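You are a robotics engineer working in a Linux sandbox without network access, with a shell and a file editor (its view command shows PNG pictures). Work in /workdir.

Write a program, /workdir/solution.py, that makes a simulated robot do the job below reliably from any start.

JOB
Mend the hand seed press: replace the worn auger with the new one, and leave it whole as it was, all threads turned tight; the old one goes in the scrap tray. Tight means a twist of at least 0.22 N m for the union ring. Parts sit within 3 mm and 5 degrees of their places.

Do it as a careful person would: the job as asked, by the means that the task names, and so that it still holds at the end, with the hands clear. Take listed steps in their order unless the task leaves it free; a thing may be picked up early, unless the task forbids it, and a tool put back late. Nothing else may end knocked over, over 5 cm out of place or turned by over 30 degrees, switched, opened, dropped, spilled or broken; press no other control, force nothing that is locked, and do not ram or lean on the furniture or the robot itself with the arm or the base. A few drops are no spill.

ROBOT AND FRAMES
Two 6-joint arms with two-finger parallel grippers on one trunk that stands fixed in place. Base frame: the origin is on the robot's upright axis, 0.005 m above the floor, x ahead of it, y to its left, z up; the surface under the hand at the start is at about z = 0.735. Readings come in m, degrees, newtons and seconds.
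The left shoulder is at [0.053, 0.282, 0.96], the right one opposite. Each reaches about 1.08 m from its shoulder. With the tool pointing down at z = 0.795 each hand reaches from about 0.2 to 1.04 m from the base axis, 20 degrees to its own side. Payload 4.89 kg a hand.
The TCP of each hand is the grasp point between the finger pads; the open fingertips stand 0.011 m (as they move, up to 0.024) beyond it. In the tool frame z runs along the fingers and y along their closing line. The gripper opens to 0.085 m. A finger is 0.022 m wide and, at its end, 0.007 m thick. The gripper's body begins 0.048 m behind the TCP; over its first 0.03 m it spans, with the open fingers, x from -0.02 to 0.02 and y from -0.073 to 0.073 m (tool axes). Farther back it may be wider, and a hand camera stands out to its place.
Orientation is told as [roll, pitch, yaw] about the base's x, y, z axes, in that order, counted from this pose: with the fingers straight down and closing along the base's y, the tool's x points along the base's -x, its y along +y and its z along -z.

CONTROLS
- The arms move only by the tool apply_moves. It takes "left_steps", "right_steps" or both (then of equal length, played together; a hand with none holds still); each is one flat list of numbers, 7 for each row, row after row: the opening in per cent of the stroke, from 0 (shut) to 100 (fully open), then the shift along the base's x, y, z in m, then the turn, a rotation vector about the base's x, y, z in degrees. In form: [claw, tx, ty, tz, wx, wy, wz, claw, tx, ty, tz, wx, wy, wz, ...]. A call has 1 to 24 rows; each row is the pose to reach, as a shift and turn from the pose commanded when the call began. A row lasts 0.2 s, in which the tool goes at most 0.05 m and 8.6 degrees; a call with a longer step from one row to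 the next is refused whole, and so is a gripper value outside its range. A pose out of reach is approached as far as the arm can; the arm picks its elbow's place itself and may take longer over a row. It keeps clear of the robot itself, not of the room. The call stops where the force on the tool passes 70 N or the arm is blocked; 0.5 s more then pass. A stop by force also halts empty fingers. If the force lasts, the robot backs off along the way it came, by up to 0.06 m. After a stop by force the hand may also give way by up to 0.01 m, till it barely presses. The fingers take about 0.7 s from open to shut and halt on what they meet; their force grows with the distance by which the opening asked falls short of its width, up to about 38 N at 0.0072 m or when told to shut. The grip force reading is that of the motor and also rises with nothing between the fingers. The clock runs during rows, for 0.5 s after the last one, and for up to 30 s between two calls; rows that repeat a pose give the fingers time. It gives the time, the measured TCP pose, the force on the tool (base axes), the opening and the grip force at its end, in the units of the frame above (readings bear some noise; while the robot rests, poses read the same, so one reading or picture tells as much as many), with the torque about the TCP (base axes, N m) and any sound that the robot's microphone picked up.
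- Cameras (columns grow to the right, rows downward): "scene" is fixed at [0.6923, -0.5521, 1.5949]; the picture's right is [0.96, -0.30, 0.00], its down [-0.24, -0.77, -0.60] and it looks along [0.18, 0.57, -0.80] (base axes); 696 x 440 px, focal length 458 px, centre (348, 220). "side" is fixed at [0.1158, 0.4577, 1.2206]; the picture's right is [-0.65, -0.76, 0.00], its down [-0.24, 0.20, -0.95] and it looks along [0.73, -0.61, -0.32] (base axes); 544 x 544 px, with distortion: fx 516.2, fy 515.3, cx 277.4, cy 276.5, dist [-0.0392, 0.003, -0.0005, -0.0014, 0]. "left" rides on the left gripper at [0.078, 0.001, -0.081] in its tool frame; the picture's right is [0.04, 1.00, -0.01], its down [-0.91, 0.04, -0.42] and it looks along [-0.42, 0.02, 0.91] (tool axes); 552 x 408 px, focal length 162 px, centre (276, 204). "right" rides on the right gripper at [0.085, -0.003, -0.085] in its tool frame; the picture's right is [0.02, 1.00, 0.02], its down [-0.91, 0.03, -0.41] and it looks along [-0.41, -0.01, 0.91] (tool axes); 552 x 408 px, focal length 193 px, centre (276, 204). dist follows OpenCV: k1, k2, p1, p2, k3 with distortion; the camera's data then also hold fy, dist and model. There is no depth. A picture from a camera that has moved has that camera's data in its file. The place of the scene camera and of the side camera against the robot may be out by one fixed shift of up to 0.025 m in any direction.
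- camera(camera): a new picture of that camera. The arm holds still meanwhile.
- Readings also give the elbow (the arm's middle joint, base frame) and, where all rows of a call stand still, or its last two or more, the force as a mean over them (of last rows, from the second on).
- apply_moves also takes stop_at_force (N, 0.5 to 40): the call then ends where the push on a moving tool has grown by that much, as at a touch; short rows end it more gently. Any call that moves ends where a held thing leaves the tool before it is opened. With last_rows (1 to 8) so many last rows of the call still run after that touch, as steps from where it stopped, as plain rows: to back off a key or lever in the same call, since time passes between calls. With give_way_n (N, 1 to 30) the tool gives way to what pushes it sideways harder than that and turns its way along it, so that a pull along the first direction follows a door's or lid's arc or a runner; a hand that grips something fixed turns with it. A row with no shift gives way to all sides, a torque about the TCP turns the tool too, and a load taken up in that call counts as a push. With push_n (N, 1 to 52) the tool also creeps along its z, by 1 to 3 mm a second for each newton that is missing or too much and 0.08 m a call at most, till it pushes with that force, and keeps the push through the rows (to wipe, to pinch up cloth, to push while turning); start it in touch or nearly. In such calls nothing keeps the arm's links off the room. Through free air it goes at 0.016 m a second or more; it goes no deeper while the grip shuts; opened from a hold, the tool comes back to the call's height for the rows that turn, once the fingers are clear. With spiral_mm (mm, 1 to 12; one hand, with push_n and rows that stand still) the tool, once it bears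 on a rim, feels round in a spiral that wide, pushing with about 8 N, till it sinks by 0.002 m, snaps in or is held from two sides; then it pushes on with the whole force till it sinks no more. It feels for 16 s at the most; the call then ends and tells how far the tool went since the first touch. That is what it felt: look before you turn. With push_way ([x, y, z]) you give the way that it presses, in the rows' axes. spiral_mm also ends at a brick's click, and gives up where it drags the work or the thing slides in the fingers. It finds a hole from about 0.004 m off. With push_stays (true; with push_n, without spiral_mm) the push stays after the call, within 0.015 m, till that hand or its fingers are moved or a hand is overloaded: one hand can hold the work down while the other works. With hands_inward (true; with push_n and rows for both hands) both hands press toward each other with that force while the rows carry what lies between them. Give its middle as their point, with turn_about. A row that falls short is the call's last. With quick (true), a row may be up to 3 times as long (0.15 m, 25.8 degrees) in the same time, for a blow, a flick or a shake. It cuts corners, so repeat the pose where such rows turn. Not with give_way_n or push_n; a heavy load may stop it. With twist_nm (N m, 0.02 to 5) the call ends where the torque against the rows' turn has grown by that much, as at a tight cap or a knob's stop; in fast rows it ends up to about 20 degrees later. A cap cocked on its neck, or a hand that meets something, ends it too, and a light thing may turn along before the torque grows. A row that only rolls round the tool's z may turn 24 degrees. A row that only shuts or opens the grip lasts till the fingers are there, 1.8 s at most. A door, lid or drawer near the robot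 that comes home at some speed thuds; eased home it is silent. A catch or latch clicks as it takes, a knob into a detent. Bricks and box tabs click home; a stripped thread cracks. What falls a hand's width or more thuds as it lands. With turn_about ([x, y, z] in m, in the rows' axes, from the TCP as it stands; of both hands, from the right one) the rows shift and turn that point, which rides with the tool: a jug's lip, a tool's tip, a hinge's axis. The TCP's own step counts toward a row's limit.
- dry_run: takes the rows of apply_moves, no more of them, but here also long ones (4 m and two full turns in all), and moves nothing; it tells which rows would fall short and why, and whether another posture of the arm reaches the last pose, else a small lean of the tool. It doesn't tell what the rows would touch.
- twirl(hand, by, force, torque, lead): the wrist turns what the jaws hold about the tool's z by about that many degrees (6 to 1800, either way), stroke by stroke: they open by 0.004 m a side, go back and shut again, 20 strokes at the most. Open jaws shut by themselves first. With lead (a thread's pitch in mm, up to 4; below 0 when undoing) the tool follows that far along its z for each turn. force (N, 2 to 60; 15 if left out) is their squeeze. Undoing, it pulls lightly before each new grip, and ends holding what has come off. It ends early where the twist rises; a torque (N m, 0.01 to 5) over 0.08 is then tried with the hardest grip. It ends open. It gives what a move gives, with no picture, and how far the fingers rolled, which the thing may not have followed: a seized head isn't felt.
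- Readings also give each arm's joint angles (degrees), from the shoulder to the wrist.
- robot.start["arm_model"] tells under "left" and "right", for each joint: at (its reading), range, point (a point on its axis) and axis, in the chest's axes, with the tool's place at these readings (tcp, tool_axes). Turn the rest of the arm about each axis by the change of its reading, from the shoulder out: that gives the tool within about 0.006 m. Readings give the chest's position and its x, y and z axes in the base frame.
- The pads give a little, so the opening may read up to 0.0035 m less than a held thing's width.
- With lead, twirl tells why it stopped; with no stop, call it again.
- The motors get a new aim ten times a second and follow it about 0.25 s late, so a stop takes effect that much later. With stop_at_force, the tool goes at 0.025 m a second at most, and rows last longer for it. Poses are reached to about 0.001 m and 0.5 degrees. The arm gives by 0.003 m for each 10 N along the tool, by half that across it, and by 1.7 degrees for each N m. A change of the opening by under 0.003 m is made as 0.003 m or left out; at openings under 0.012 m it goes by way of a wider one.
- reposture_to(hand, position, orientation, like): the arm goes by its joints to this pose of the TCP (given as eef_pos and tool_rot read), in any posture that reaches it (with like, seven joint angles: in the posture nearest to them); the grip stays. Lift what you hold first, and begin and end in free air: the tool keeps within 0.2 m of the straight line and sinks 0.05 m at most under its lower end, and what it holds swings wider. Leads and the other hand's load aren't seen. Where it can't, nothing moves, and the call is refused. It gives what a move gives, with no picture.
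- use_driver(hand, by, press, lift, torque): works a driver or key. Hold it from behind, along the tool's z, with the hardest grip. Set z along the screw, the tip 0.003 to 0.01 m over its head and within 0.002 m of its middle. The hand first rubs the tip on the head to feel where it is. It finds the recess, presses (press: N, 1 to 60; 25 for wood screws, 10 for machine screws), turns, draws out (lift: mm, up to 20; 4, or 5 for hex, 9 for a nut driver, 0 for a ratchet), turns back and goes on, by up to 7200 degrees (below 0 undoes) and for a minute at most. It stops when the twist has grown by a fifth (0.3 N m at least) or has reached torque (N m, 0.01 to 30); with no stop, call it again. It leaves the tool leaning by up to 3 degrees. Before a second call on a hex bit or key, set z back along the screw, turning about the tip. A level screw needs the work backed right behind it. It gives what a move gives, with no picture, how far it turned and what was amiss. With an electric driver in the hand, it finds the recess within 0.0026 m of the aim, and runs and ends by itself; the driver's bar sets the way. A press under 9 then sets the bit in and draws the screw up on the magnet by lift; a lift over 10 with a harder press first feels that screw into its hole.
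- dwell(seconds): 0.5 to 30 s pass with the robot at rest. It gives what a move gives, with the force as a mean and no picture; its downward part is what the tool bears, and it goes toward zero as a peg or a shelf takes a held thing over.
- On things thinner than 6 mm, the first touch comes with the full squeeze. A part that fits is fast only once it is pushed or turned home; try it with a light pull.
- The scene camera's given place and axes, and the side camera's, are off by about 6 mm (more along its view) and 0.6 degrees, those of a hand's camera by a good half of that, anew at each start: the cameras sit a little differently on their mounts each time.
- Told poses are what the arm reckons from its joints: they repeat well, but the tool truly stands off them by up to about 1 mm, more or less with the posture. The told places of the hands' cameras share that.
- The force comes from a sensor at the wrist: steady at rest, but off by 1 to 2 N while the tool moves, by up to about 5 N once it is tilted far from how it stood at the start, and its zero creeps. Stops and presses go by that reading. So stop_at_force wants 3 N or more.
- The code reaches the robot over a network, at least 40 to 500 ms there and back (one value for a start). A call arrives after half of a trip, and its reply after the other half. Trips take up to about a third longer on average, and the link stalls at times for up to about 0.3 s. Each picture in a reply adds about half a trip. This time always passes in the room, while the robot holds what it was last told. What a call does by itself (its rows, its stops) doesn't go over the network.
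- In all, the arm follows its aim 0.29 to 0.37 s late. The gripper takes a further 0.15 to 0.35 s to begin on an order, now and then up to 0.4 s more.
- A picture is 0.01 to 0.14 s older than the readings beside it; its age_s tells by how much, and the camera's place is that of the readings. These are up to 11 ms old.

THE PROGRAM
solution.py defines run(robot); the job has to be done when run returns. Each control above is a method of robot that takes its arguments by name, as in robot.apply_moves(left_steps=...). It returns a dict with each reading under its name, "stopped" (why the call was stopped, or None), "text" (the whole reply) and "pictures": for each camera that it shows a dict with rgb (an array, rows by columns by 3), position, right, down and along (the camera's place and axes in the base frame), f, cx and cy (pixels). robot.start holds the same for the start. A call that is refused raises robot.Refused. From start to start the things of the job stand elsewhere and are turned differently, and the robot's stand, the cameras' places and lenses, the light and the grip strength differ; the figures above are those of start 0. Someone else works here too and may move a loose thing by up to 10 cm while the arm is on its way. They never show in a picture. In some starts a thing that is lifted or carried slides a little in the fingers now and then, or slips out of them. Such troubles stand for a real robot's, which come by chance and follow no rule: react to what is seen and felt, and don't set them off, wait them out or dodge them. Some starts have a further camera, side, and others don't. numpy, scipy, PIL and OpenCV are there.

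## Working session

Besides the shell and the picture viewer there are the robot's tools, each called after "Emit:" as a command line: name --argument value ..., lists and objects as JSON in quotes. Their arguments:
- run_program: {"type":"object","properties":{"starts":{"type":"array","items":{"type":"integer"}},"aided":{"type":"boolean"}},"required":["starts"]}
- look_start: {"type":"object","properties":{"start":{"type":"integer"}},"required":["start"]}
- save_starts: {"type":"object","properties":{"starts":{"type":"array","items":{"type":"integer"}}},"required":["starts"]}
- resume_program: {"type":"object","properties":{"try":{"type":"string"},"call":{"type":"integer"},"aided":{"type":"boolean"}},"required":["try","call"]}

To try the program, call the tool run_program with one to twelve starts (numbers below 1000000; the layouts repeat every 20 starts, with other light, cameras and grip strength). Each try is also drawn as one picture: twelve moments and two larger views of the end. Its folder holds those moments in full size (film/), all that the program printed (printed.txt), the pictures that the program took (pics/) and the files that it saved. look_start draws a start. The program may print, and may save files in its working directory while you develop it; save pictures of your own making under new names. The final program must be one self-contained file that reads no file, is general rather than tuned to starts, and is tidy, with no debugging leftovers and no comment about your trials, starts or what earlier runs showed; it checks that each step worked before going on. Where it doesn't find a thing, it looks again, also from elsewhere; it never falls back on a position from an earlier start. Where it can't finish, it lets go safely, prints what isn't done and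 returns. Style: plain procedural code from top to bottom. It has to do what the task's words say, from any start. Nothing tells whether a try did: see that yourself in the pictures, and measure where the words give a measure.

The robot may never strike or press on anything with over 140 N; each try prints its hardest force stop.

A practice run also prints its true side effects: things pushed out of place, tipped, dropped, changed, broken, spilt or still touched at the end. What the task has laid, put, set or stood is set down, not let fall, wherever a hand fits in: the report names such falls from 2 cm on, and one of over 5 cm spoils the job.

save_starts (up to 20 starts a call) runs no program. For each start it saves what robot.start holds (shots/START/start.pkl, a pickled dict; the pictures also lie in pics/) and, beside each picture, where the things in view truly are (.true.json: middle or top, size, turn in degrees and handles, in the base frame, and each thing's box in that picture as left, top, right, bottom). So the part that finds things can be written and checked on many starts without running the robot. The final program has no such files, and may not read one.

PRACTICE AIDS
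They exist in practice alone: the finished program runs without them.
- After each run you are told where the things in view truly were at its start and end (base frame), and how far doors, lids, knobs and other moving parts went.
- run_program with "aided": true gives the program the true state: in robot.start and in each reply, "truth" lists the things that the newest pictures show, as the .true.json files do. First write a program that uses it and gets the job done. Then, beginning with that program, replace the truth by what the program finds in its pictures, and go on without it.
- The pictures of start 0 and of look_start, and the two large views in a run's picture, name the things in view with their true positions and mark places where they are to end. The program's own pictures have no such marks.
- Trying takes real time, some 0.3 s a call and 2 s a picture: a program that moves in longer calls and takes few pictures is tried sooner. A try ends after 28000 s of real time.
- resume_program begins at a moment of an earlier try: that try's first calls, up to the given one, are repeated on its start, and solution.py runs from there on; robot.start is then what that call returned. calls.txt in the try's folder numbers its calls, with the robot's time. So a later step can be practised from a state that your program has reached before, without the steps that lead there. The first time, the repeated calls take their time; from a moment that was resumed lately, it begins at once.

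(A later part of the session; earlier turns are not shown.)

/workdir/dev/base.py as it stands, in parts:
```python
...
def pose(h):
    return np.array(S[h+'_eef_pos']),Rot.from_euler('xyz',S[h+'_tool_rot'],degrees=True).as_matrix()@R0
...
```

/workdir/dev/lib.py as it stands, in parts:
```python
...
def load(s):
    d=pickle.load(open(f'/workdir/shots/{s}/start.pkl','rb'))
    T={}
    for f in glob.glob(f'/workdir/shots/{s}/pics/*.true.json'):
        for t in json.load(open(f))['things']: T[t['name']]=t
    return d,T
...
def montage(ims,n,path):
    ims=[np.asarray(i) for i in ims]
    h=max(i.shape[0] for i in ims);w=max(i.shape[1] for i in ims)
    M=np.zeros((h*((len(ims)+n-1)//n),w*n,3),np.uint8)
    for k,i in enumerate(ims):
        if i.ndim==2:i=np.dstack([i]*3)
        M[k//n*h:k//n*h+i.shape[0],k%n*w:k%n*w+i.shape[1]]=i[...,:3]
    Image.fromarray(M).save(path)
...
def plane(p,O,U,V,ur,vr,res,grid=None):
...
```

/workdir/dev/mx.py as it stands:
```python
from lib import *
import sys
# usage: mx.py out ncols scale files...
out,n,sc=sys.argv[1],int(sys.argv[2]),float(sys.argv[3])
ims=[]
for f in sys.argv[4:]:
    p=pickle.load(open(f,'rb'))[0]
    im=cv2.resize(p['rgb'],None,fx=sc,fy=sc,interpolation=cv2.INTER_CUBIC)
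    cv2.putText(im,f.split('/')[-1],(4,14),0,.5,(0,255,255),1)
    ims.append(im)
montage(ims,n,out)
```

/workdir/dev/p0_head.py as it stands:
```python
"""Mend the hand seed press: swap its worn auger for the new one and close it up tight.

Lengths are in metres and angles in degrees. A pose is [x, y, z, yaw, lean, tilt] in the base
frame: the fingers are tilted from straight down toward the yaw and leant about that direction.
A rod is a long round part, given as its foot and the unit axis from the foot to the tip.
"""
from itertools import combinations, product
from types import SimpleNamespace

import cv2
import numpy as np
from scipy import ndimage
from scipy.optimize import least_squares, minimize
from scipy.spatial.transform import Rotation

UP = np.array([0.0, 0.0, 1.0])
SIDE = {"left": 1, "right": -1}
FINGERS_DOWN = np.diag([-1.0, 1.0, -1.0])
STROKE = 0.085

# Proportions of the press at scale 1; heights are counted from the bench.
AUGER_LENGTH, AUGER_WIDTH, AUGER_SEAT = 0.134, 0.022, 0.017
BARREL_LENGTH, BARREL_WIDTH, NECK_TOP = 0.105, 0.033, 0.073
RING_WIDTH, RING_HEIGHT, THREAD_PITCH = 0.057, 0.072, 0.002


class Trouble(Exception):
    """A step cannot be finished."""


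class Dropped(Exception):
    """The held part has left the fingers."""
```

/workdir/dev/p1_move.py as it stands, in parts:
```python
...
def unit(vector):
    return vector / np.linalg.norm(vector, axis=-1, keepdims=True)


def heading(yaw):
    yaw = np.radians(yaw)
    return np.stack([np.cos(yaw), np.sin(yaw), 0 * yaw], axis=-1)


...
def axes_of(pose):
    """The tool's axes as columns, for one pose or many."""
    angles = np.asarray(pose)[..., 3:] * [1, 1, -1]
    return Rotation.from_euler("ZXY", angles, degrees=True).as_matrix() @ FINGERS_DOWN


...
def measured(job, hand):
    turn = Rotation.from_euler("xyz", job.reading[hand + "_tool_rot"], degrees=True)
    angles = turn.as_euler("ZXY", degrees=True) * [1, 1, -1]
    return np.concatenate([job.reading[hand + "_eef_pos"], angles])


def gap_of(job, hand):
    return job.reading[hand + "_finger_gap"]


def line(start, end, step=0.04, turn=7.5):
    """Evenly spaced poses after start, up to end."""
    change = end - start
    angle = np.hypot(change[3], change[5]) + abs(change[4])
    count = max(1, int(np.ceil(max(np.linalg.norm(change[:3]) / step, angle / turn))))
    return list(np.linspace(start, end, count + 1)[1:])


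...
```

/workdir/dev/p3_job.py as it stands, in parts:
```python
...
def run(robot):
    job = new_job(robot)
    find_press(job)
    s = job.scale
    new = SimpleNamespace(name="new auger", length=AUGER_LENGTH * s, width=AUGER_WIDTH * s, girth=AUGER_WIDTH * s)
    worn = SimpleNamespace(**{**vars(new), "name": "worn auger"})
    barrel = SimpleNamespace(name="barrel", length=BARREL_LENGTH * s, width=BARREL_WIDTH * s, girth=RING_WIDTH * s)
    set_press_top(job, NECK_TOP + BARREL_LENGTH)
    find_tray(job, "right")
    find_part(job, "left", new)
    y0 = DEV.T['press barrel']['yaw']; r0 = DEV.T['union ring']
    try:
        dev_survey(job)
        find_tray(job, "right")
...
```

```bash
cd /workdir; grep  'out of reach' runs/013_start25/log.txt | head -1| cut -c1-360; for s in 24 30; do grep -h twists runs/013_start$s/log.txt | python3 -c "
import sys,numpy as np
A=np.array([eval(l[9:]) for l in sys.stdin]);print(np.round(np.median(A,1)[:60],2));print(np.round(A.mean(0),2),A.max())"; done; grep -n -B14 twists runs/013_start30/log.txt | sed -n '400,432p' | cut -c1-190; grep -B3 -A1 'INHAND.*barrel' runs/013_start31/log.txt | cut -c1-190
```

```text
116 268.8 l lay_in_tray/travel [0.646, -0.2655, 0.8558] [-0.1, 30.7, -152.1] F [-1.1, -0.7, -3.4] M [0.15, -0.13, 0.02] g 0.0225 44.7 left hand out of reach, approached as far as the arm can: row 22 (row 22: the arm would meet the other arm; short by 0.013 m and 7.0 degrees)
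[ 0.06  0.01  0.03 -0.01  0.21  0.18  0.21  0.09  0.13  0.14  0.15  0.24
  0.17  0.17  0.3   0.26  0.12  0.26  0.06  0.16  0.11  0.11  0.13  0.13
  0.1   0.21  0.23  0.15  0.23  0.18  0.23  0.23  0.25  0.24  0.24  0.17
  0.23  0.23  0.33]
[0.39 0.25 0.16 0.11 0.08] 0.64
[0.03 0.06 0.05 0.02 0.1  0.1  0.08 0.02 0.1  0.19 0.15 0.15 0.13 0.04
 0.11 0.07 0.09 0.12 0.03 0.19 0.14 0.15 0.03 0.03 0.16 0.01 0.1  0.08
 0.15 0.11 0.03 0.15 0.11 0.11 0.09 0.1  0.   0.08 0.09 0.17 0.05 0.06
 0.07 0.15 0.03 0.12 0.06 0.2  0.09 0.09 0.1  0.08 0.08 0.09 0.16 0.16
 0.13 0.11 0.08 0.1 ]
[0.25 0.11 0.05 0.03 0.06] 0.47
601-567 1204.0 r tighten_ring/ring_twist [0.7992, -0.0468, 0.8254] [-0.4, -51.0, 16.2] F [3.7, 2.6, 1.5] M [-0.16, 0.28, 0.07] g 0.0568 29.4
602-568 1205.6 r tighten_ring/ring_twist [0.7996, -0.0465, 0.8255] [-0.4, -51.0, 14.7] F [2.8, 3.7, 2.3] M [-0.43, 0.22, -0.12] g 0.0568 28.2
603-569 1207.2 r tighten_ring/ring_twist [0.7988, -0.0466, 0.8255] [-0.6, -51.0, 13.3] F [1.2, 3.0, 2.0] M [-0.44, 0.19, -0.13] g 0.0564 27.9
604-570 1208.8 r tighten_ring/ring_twist [0.7981, -0.0464, 0.8256] [-0.4, -50.9, 11.5] F [-1.5, 2.5, 1.7] M [-0.27, 0.26, -0.11] g 0.056 27.0
605-571 1210.4 r tighten_ring/ring_twist [0.7987, -0.0463, 0.8259] [-0.2, -50.9, 9.9] F [0.6, 2.4, 1.6] M [-0.09, 0.32, -0.11] g 0.0556 25.7
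606:# twists [0.28, 0.09, 0.07999999999999999, 0.09999999999999999, 0.09999999999999999]
607-572 1212.4 r tighten_ring/grip_ring/set_jaws [0.7987, -0.0461, 0.8259] [-0.1, -50.9, 9.4] F [0.5, 3.1, 1.5] M [-0.33, 0.17, -0.27] g 0.0732 0.0
608-573 1215.4 r tighten_ring/grip_ring [0.8028, -0.0507, 0.8261] [-0.8, -50.9, 73.1] F [2.6, -0.2, -0.3] M [0.02, 0.21, 0.39] g 0.0732 0.0
609-574 1216.7 r tighten_ring/grip_ring [0.8033, -0.0508, 0.8259] [0.1, -51.0, 72.4] F [2.4, -0.3, -0.3] M [0.03, 0.2, 0.38] g 0.0732 0.0
610-575 1219.2 r tighten_ring/grip_ring/set_jaws [0.8029, -0.0506, 0.826] [0.2, -51.0, 72.3] F [2.6, 0.1, -0.4] M [0.13, 0.23, 0.43] g 0.0564 30.1
611-576 1220.9 r tighten_ring [0.8021, -0.0504, 0.8259] [0.4, -51.1, 66.2] F [4.5, -1.2, 0.2] M [0.06, 0.24, 0.31] g 0.0556 29.2 stopped in row 5 (right hand): the torque grew by the amount 
612-577 1222.7 r ring_twist/grip_ring/set_jaws [0.8022, -0.0505, 0.8259] [0.4, -51.1, 66.7] F [2.4, 0.2, -0.4] M [0.01, 0.16, 0.35] g 0.0736 0.1
613-578 1225.3 r tighten_ring/ring_twist/grip_ring [0.799, -0.0473, 0.8264] [-0.6, -51.2, 18.3] F [0.8, 3.1, 1.5] M [-0.34, 0.23, -0.24] g 0.0736 0.0
614-579 1226.8 r tighten_ring/ring_twist/grip_ring [0.799, -0.0473, 0.826] [-0.7, -51.2, 18.4] F [0.8, 3.0, 1.6] M [-0.35, 0.24, -0.23] g 0.0736 0.1
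615-580 1229.5 r ring_twist/grip_ring/set_jaws [0.7989, -0.047, 0.8259] [-0.7, -51.0, 18.5] F [-0.1, -1.0, 2.4] M [-0.1, 0.43, -0.06] g 0.0572 30.2
616-581 1231.1 r tighten_ring/ring_twist [0.7994, -0.0466, 0.826] [-0.5, -51.0, 16.8] F [4.9, 2.1, 1.7] M [-0.3, 0.23, 0.2] g 0.0568 29.3
617-582 1232.7 r tighten_ring/ring_twist [0.7984, -0.0469, 0.826] [-0.7, -51.0, 15.0] F [0.1, -0.2, 2.2] M [-0.19, 0.31, -0.04] g 0.0568 28.6
618-583 1234.3 r tighten_ring/ring_twist [0.7987, -0.0467, 0.8261] [-0.6, -51.0, 13.5] F [1.8, 2.8, 1.6] M [-0.27, 0.19, -0.15] g 0.0564 27.8
619-584 1235.9 r tighten_ring/ring_twist [0.7982, -0.0466, 0.8261] [-0.6, -51.0, 12.1] F [-1.4, 1.3, 2.1] M [-0.36, 0.24, -0.15] g 0.056 27.5
620-585 1237.5 r tighten_ring/ring_twist [0.7981, -0.0465, 0.8262] [-0.3, -50.8, 10.3] F [-2.8, 1.1, 1.3] M [-0.28, 0.27, -0.17] g 0.0556 25.6
621:# twists [0.43000000000000005, 0.19, 0.08000000000000002, 0.08000000000000002, 0.06]
622-586 1239.7 r tighten_ring/grip_ring/set_jaws [0.7981, -0.0465, 0.8262] [-0.3, -50.8, 10.3] F [0.6, 3.2, 1.7] M [-0.34, 0.24, -0.29] g 0.0736 0.1
623-587 1242.7 r tighten_ring/grip_ring [0.8033, -0.0509, 0.8254] [-0.1, -50.7, 73.0] F [2.2, -0.1, -0.6] M [0.05, 0.18, 0.34] g 0.0732 0.1
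624-588 1244.2 r tighten_ring/grip_ring [0.8032, -0.0507, 0.8256] [-0.1, -50.6, 72.9] F [2.3, -0.1, -0.7] M [0.07, 0.19, 0.35] g 0.0732 0.1
625-589 1247.5 r tighten_ring/grip_ring/set_jaws [0.803, -0.0513, 0.8255] [0.1, -50.8, 72.7] F [1.3, -0.9, -0.5] M [-0.05, 0.24, 0.35] g 0.0564 29.6
626-590 1249.2 r tighten_ring [0.8025, -0.0502, 0.8264] [0.3, -50.9, 66.7] F [3.8, -1.9, -0.3] M [0.05, 0.34, 0.24] g 0.0556 28.3 stopped in row 5 (right hand): the torque grew by the amount
627-591 1251.9 r ring_twist/grip_ring/set_jaws [0.8025, -0.0504, 0.8255] [0.3, -50.9, 66.7] F [2.4, 0.0, -0.2] M [0.0, 0.19, 0.36] g 0.0736 0.0
628-592 1254.5 r tighten_ring/ring_twist/grip_ring [0.7985, -0.0475, 0.8256] [-0.4, -50.9, 17.9] F [0.8, 2.6, 1.3] M [-0.3, 0.2, -0.17] g 0.0736 0.2
629-593 1255.9 r tighten_ring/ring_twist/grip_ring [0.7985, -0.0474, 0.8253] [-0.5, -50.9, 18.1] F [0.9, 2.7, 1.4] M [-0.3, 0.22, -0.19] g 0.0736 0.1
630-594 1258.6 r ring_twist/grip_ring/set_jaws [0.7984, -0.0472, 0.8254] [-0.5, -50.9, 18.1] F [0.6, -1.0, 2.3] M [-0.06, 0.5, 0.0] g 0.0572 29.7
631-595 1260.2 r tighten_ring/ring_twist [0.7988, -0.0469, 0.8255] [-0.3, -50.9, 16.5] F [3.1, 2.2, 2.1] M [-0.27, 0.22, 0.12] g 0.0568 29.6
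632-596 1261.8 r tighten_ring/ring_twist [0.7992, -0.0466, 0.8255] [-0.3, -50.9, 14.7] F [3.2, 2.8, 2.7] M [-0.32, 0.2, -0.04] g 0.0568 28.5
633-597 1263.4 r tighten_ring/ring_twist [0.7983, -0.0466, 0.8256] [-0.5, -50.9, 13.2] F [2.0, 2.6, 2.8] M [-0.27, 0.26, -0.03] g 0.0564 27.4
113 264.4 r take_standing [0.7991, 0.1017, 0.8916] [0.3, -29.9, 24.9] F [-2.0, -1.4, -0.2] M [0.15, -0.26, 0.06] g 0.07 0.2
114 264.4 PIC 12 take_standing right
115 266.9 r take_standing/set_jaws [0.7991, 0.102, 0.8923] [0.1, -29.8, 25.0] F [-2.8, 0.0, 0.5] M [0.17, -0.25, 0.06] g 0.0333 30.1
   INHAND first 266.9 press barrel [ 6.5 -1.7 13.9] tilt 0 yaw -88.0 tool [ 0.7991  0.102   0.8923 25.0497  0.0868 29.8   ] gap 0.0333
116 266.9 PIC 13 take_standing right
--
152 341.2 l fit_auger/feel [0.8003, 0.1036, 0.8714] [0.0, -30.1, -75.0] F [0.5, -0.6, -3.2] M [-0.06, 0.07, -0.04] g 0.022 29.8 stopped in row 22 (left hand): TOUCH t
# foot 0.0026405189424844946
153 344.1 l fit_auger [0.8, 0.1025, 0.8711] [0.3, -30.3, -55.5] F [1.1, -3.7, 3.8] M [-0.06, 0.04, -0.21] g 0.0225 29.7
   INHAND CHANGED 344.1 press barrel [ 7.7 -0.1 16. ] tilt 0 yaw -109.0 tool [ 0.5197 -0.4298  1.0287 -0.1    -0.1732 30.0002] gap 0.0328
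# foot 0.002348065484072605 {'name': 'new auger', 'centre': [0.8, 0.102, 0.835], 'size': [0.023, 0.023, 0.136], 'yaw': 96.0, 'tilt': 0, 'foot_top_z': [0.767, 0.903]}
```

```bash
cd /workdir; python3 dev/mx.py dev/a.png 5 0.7 runs/01[123]_*/x002*; python3 dev/mx.py dev/b.png 4 0.85 runs/013_start25/x00[1-9]* runs/013_start25/x01[0-2]*
```

```text
(no output)
```

View /workdir/dev/a.png

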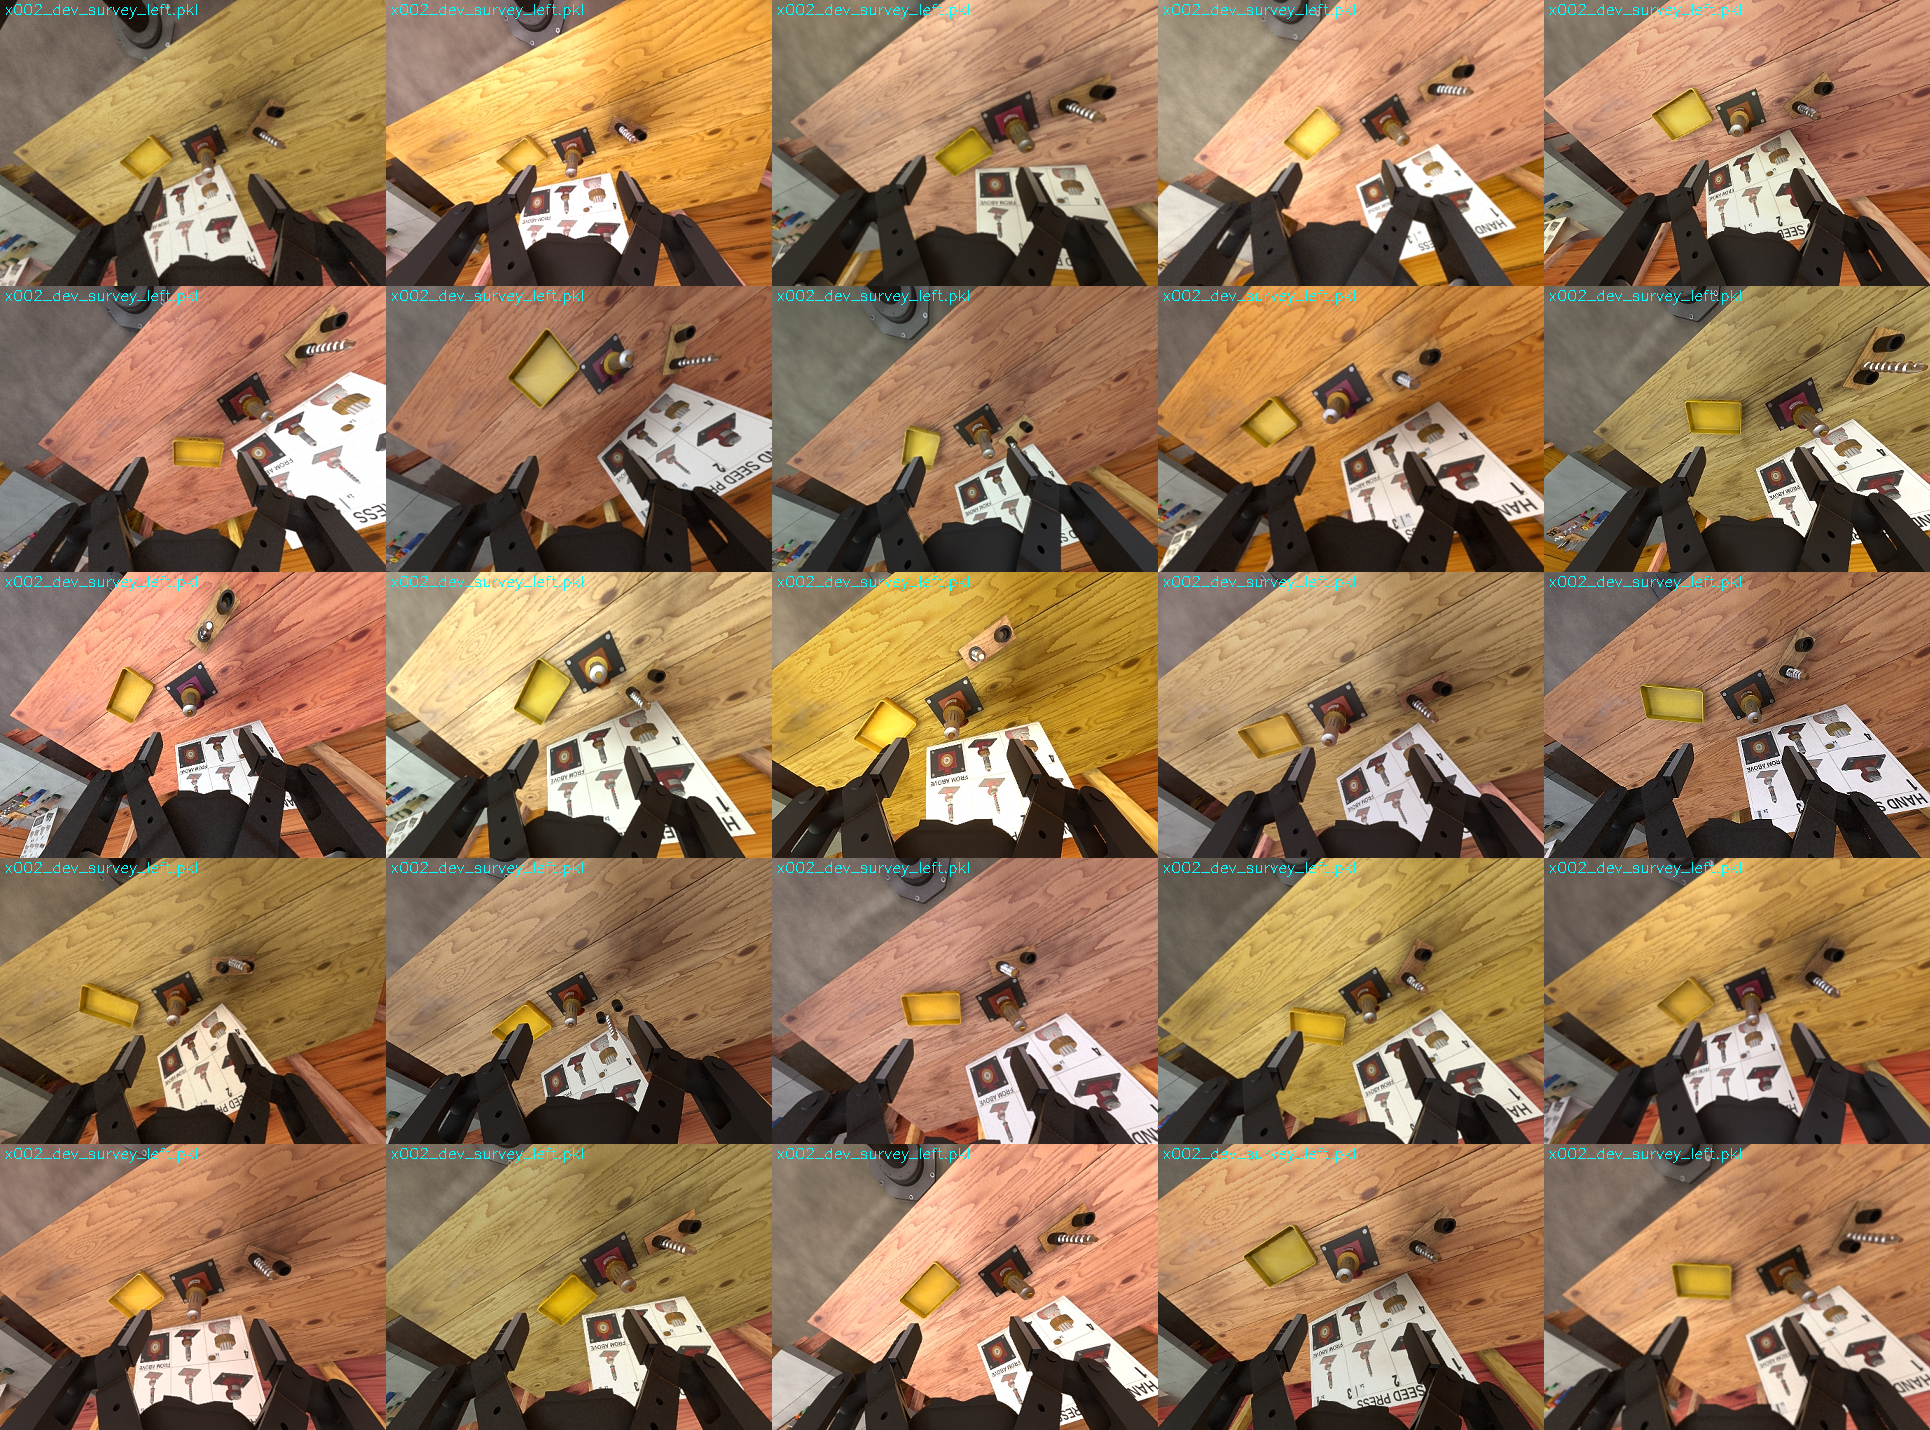

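```bash
cd /workdir/dev; cat > p2a_view.py <<'E'

# ---------------------------------------------------------------- pictures

def project(view, points):
    """Pixel (column, row) of each point; far outside the picture if it lies behind the camera."""
    local = (points - view.origin) @ view.axes
    pixels = view.f * local[..., :2] / np.maximum(local[..., 2:], 1e-3) + view.centre
    return np.where(local[..., 2:] > 1e-3, pixels, -1e4).clip(-1e4, 1e4)


def on_level(view, pixels, height):
    """Where the rays of the pixels meet a level plane."""
    flat = (pixels - view.centre) / view.f
    rays = np.concatenate([flat, np.ones_like(flat[..., :1])], axis=-1) @ view.axes.T
    return view.origin + rays * (height - view.origin[2]) / rays[..., 2:]


def sample(image, pixels):
    """The image at a two-dimensional array of pixels, zero outside it."""
    return cv2.remap(image, pixels.astype(np.float32), None, cv2.INTER_LINEAR)


def level_grid(low, high, step, height):
    xs, ys = np.arange(low[0], high[0], step), np.arange(low[1], high[1], step)
    return np.stack(np.broadcast_arrays(xs[:, None], ys[None, :], height), axis=-1)


def set_mount(view, mount):
    """Correct the view's told camera by a shift and a turn (radians), both in its own axes."""
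    view.origin = view.told_origin + view.told_axes @ mount[:3]
    view.axes = view.told_axes @ Rotation.from_rotvec(mount[3:]).as_matrix()


def past_fingers(view, gap):
    """Mask of the pixels that the gripper does not hide."""
    half, tip = gap / 2, 0.025 - 0.012 * (gap / STROKE) ** 2
    solids = [list(product((-0.036, 0.036), (-0.034, 0.034), (-0.09, -0.066)))]
    for side in (1, -1):
        solids.append(list(product((-0.012, 0.012), side * np.array([half, half + 0.01]), (tip - 0.04, tip))))
        solids.append([*product((-0.015, 0.015), side * np.array([half, half + 0.017]), [tip - 0.036]),
                       *product((-0.021, 0.021), side * np.array([half, half + 0.034]), [tip - 0.053]),
                       *product((-0.021, 0.021), side * np.array([half * 0.5, 0.077]), [-0.085])])
    mask = np.ones(view.rgb.shape[:2], np.float32)
    for corners in solids:
        pixels = project(view, view.pose[:3] + np.array(corners) @ axes_of(view.pose).T)
        cv2.fillConvexPoly(mask, cv2.convexHull(pixels.round().astype(np.int32)), 0)
    return cv2.erode(mask, np.ones((5, 5)), borderValue=0)


def make_view(job, hand, picture):
    view = SimpleNamespace(
        hand=hand, pose=measured(job, hand), rgb=np.ascontiguousarray(picture["rgb"][..., :3]),
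        f=picture["f"], centre=np.array([picture["cx"], picture["cy"]]) - 0.5,
        told_origin=np.array(picture["position"], float),
        told_axes=np.array([picture["right"], picture["down"], picture["along"]], float).T)
    set_mount(view, job.mount[hand])
    view.clear = past_fingers(view, gap_of(job, hand))
    return view


def grain_on_bench(job, view, grid):
    """The view laid flat on the bench with its contrast evened out, and where it is sharp."""
    pixels = project(view, grid)
    grey = np.log(sample(view.rgb, pixels).astype(np.float32).mean(axis=2) + 10)
    detail = cv2.GaussianBlur(grey, (0, 0), 1) - cv2.GaussianBlur(grey, (0, 0), 6)
    detail /= np.sqrt(cv2.GaussianBlur(detail ** 2, (0, 0), 8)) + 0.005
    steep = unit(view.origin - grid)[..., 2] > 0.55
    sharp = cv2.erode(((sample(view.clear, pixels) > 0.9) & steep).astype(np.uint8), np.ones((25, 25)))
    return np.clip(128 + 50 * detail, 0, 255).astype(np.uint8), sharp


def match_grain(job, views):
    """Pixels in each pair of views that show the same spot of the bench."""
    step = 0.0015
    grid = level_grid((0.35, -0.55), (1.1, 0.6), step, job.bench)
    flats = [grain_on_bench(job, view, grid) for view in views]
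    matches = []
    for (one, (image, sharp)), (two, (other, other_sharp)) in combinations(zip(views, flats), 2):
        spots = cv2.goodFeaturesToTrack(image, 150, 0.02, 14, mask=sharp & other_sharp, blockSize=15)
        if spots is None:
            continue
        found = cv2.calcOpticalFlowPyrLK(image, other, spots, None, winSize=(25, 25), maxLevel=2)[0]
        pairs = np.array([(a, b) for a, b in zip(spots[:, 0], found[:, 0]) if cv2.matchTemplate(
            cv2.getRectSubPix(image, (25, 25), a.tolist()), cv2.getRectSubPix(other, (25, 25), b.tolist()),
            cv2.TM_CCOEFF_NORMED)[0, 0] > 0.75 and np.linalg.norm(a - b) < 25])
        if len(pairs) >= 5:
            points = grid[0, 0] + step * np.dstack([pairs[..., 1], pairs[..., 0], 0 * pairs[..., 0]])
            matches.append((one, project(one, points[:, 0]), two, project(two, points[:, 1])))
    return matches


def calibrate(job, views):
    """Find the bench's height and how the hand cameras sit from the grain seen in the views."""
    spread = np.tile([0.003] * 3 + [0.005] * 3, 2)

    def adopt(values):
        job.mount = dict(zip(SIDE, (values[:12] * spread).reshape(2, 6)))
        job.bench = values[12] / 100
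        for view in views:
            set_mount(view, job.mount[view.hand])

    def misfit(values, matches):
        adopt(values)
        errors = np.concatenate([on_level(one, first, job.bench) - on_level(two, second, job.bench)
                                 for one, first, two, second in matches])[:, :2] / 0.001
        errors /= (1 + np.sum(errors ** 2, axis=1, keepdims=True) / 2) ** 0.45
        return np.concatenate([errors.ravel() * np.sqrt(12 * len(views) / len(errors)), values[:12]])

    values = np.append(np.concatenate(list(job.mount.values())) / spread, 100 * job.bench)
    for _ in range(2):
        matches = match_grain(job, views)
        if not matches:
            raise Trouble("the bench cannot be made out")
        values = least_squares(misfit, values, args=(matches,), max_nfev=25).x
        adopt(values)

E
cat > ofl.py <<'E'
import sys,glob,pickle,time,re
from lib import montage
import numpy as np
np.set_printoptions(precision=3,suppress=True,linewidth=200)
for f in ['p0_head.py','p1_move.py']+sorted(glob.glob('/workdir/dev/p2*.py')): exec(open(f if f[0]=='/' else '/workdir/dev/'+f).read())
def blank(): return SimpleNamespace(reading={},mount={h:np.zeros(6) for h in SIDE},bench=.735,obstacles={},scale=1.)
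def getview(job,f):
    p,S=pickle.load(open(f,'rb'));job.reading=S;v=make_view(job,f[:-4].split('_')[-1],p);v.T=S['T'];v.file=f;return v
def tru(T):
    s=T['new auger']['size'][2]/.134;c=np.array(T['union ring']['centre']);c[2]=T['press barrel']['foot_top_z'][0]-.073*s
    return c,s
RUNS=sorted(glob.glob('/workdir/runs/01[123]_*'))
def calibrated(run):
    job=blank();job.mount,job.bench=pickle.load(open(run+'/cal.pkl','rb'));return job
E
cat > t5.py <<'E'
from ofl import *
for run in RUNS:
    job=blank();V=[getview(job,f) for f in sorted(glob.glob(run+'/x*dev_survey_[lr]*'))]
    t=time.time();calibrate(job,V);t=time.time()-t
    M=match_grain(job,V);e=np.concatenate([on_level(a,p,job.bench)-on_level(b,q,job.bench) for a,p,b,q in M])
    c,s=tru(V[0].T)
    print(run[-7:],'dz %.1f %.1f'%((job.bench-c[2])*1000,(job.bench-V[0].T['scrap']['top'][2])*1000),*[np.round(job.mount[h]*1000,1) for h in SIDE],len(e),'%.2f'%(1000*np.median(np.linalg.norm(e,axis=1))),'t %.1f'%t)
    pickle.dump((job.mount,job.bench),open(run+'/cal.pkl','wb'))
job=calibrated(run)
V=[getview(job,f) for f in sorted(glob.glob(run+'/x*_[lr]*t.pkl'))[8:26:3]]
montage([(v.rgb*(1-.0*v.clear[...,None])+(1-v.clear[...,None])*[0,60,60]).clip(0,255).astype(np.uint8) for v in V],3,'a.png')
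E
python3 t5.py
```

```text
_start9 dz 0.2 -3.9 [ 0.8 -2.1  2.5  3.   1.8 -1.6] [ 0.4 -0.6  1.4 -0.1 -4.5 -1.4] 3186 1.13 t 2.6
start10 dz -0.0 -4.0 [-2.1 -1.7  0.1  4.   5.1 -1.3] [-0.4 -0.1  4.2  3.3 -6.3 -4. ] 3143 0.62 t 2.4
start11 dz 0.7 -3.4 [ 0.1  2.7  2.4  1.4  2.7 -1.7] [-1.9 -4.6  6.8 -6.3 -1.8  2.8] 3112 0.52 t 2.3
start12 dz 0.2 -3.8 [ 6.2  1.6 -2.2  0.3  3.1  4.2] [-2.2 -0.2  1.6  0.6 -1.9  2.9] 3134 0.61 t 2.3
start13 dz 0.4 -3.6 [-3.  -2.1  1.1 -2.6  2.4 -0. ] [ 1.9 -2.3  1.6 -1.4 -3.4  4. ] 3238 0.89 t 2.6
start14 dz 1.1 -4.0 [ 3.2  0.3 -0.4 -2.9 -4.3  0.9] [0.1 2.3 2.2 3.2 6.8 1. ] 3041 0.61 t 2.4
start15 dz 1.1 -3.5 [-1.3  0.4  1.5 -2.6 -2.3  2.4] [-0.7  0.8 -0.1  0.9 -0.3 -3.5] 3678 0.55 t 2.4
start16 dz 1.5 -3.4 [-0.6  0.8  3.7 -0.3 -7.6 -4.4] [-1.6  3.2  7.   4.9 -4.3 -1.1] 3268 0.50 t 2.4
start17 dz 0.7 -4.2 [-3.   1.   0.3  3.2 -1.1 -1. ] [ 0.4  1.4  3.6  0.7  0.9 -2. ] 2960 0.86 t 2.4
start18 dz 1.2 -3.4 [ 0.4 -1.5  2.3 -1.1 -3.4  4.6] [-0.1 -3.2  4.6  5.7 -2.9 -0.7] 3108 0.61 t 2.3
start19 dz 0.6 -3.3 [-3.9 -3.7 -4.2 -1.5  5.6  0.4] [-1.1 -2.8  6.8 -1.   5.9  5.6] 3323 0.65 t 2.5
start21 dz 0.4 -3.6 [ 3.1 -2.6  1.  -0.4  4.  -9. ] [-1.  -2.7  4.1  1.2  2.1 -2.1] 2695 0.72 t 2.4
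start22 dz 1.3 -2.8 [ 1.   2.1  0.4  1.1  4.8 -4.3] [-1.8  3.  -2.5 -2.9  2.4  7.1] 3151 0.87 t 2.4
start23 dz 0.7 -3.6 [-1.2 -0.5 -3.8  1.5 -6.1 -1.3] [ 1.3  3.5  5.4 -1.2 -5.2  5.4] 3424 0.65 t 2.3
start24 dz -1.0 -4.4 [-2.3  2.   1.1  4.8  4.8 -4.6] [-3.3 -0.6  3.8 -0.1 -0.9 -3.6] 2687 0.94 t 2.3
start25 dz 0.2 -4.5 [-0.4 -4.4 -1.8 -0.2  2.5  0.6] [-1.  -0.5 -0.4 -1.4 -0.6  0.7] 3234 0.59 t 2.3
start26 dz 0.2 -3.8 [ 0.4 -0.5  2.7 -3.2 -2.8  0.3] [ 2.8 -1.9  1.4 -3.6  2.2  1.1] 3727 0.55 t 2.4
start27 dz -0.4 -4.6 [-3.7  0.3  8.3  0.6  4.7  0.2] [ 0.3 -0.9 -2.   7.6 -4.7 -0.6] 3077 0.72 t 2.3
start28 dz 0.7 -3.4 [-2.9  0.6  1.1  0.8 -6.4  2.9] [-1.  -1.1  6.1  2.9  4.6 -3. ] 3093 0.66 t 2.4
start29 dz 0.2 -3.9 [-0.2 -0.4  2.1  5.2 -2.8  9.4] [-0.7  1.5 -2.8 -1.7 -1.2  1.2] 3282 0.71 t 2.4
start30 dz -0.0 -4.0 [ 1.  -2.8  5.3  4.5  0.8  1.4] [-2.2 -1.4 -1.2  7.3  4.9 -3.6] 3261 0.72 t 2.4
start31 dz 0.2 -3.9 [ 2.2 -1.5  3.3  3.8 -0.2 -0.1] [1.  0.1 1.7 4.2 0.7 3.1] 3279 0.73 t 2.6
start32 dz -0.1 -4.1 [-0.5 -3.3  0.4  1.6 -1.1 -1.2] [-1.9  0.1 -2.   1.  -1.9  6.3] 3343 0.86 t 2.4
start33 dz 0.9 -3.0 [ 2.4 -4.7  1.6  2.6  1.6  2.3] [ 2.4 -0.   2.7  1.8 -3.2  2.7] 2745 0.57 t 2.3
start38 dz 1.6 -3.0 [ 0.7 -1.4  6.5  0.2 -0.5 -1.7] [-1.8 -0.3 -2.5  0.6 -3.3 -6.4] 3328 0.70 t 2.4
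```

View /workdir/dev/a.png

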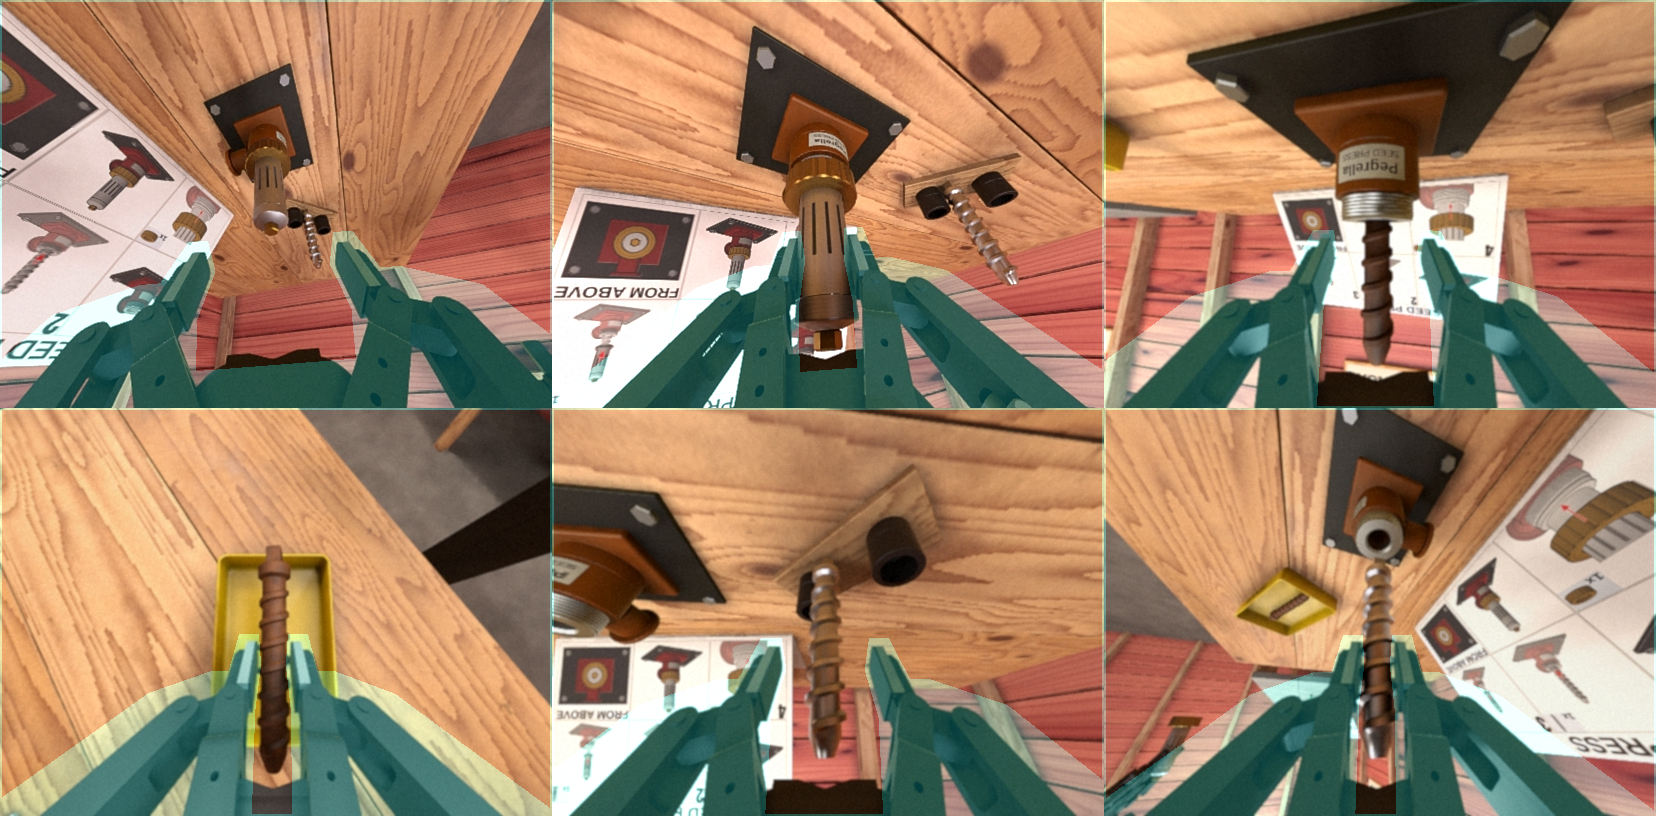

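```bash
cd /workdir/dev; sed -i 's/(-0.034, 0.034), (-0.09, -0.066)/(-0.034, 0.034), (-0.09, -0.06)/' p2a_view.py; cat >> ofl.py <<'E'
def face(v,foot,axis,s,ur,vr,res=.00025,grid=.01):
    side=unit(np.cross(axis,v.origin-foot));us=np.arange(*ur,res);vs=np.arange(vr[1],vr[0],-res)
    im=cv2.remap(v.rgb,project(v,foot+s*(us[None,:,None]*side+vs[:,None,None]*axis)).astype(np.float32),None,cv2.INTER_CUBIC)
    o=im.copy()
    for g in np.arange(np.ceil(ur[0]/grid),ur[1]/grid): x=int(round((g*grid-ur[0])/res));cv2.line(o,(x,0),(x,9999),(0,255,255),1)
    for g in np.arange(np.ceil(vr[0]/grid),vr[1]/grid):
        y=int(round((vr[1]-g*grid)/res));cv2.line(o,(0,y),(9999,y),(0,255,255),1)
        for i in(im,o):cv2.putText(i,'%d'%round(g*grid*1000),(0,y+3),0,.35,(255,255,255))
    return cv2.addWeighted(im,.75,o,.25,0)
E
cat > t6.py <<'E'
from ofl import *
ims=[]
for n in (38,33,14):
    run=[r for r in RUNS if r.endswith('t%d'%n)][0];job=calibrated(run)
    F=lambda k:getview(job,glob.glob(run+'/x%03d*'%k)[0])
    c,s=tru(F(1).T)
    v=F(11);ims.append(face(v,c,UP,s,(-.04,.04),(-.005,.19)))
    v=F(19);ax=heading(v.pose[3]);ims.append(face(v,np.array(v.T['worn auger']['centre'])-ax*.067*s,ax,s,(-.02,.02),(-.005,.19)))
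    v=F(21);ax=UP;ims.append(face(v,np.array(v.T['new auger']['centre'])-ax*.067*s,ax,s,(-.02,.02),(-.005,.19)))
    print(s,v.T['new auger']['yaw'],v.pose[3])
montage([np.hstack(ims)],1,'a.png')
ims=[]
for run in RUNS[::2][:12]:
    job=calibrated(run);v=getview(job,glob.glob(run+'/x002*')[0]);c,s=tru(v.T);y=v.T['press barrel']['yaw']+90
    g=np.arange(-.09,.09,.0006);im=sample(v.rgb,project(v,c+.006*UP+s*(g[:,None,None]*heading(y)+g[None,:,None]*heading(y+90))))
    for k in(-.07,0,.07):x=int((k+.09)/.0006);im[x,::3]=im[::3,x]=(0,255,255)
    cv2.putText(im,'%.2f'%s,(0,12),0,.5,(255,255,255));ims.append(im)
montage(ims,6,'b.png')
E
python3 t6.py
```

```text
1.0223880597014925 -99.0 5.1
0.9850746268656716 29.0 -9.949697434101756
0.9328358208955223 3.0 5.099999999999998
```

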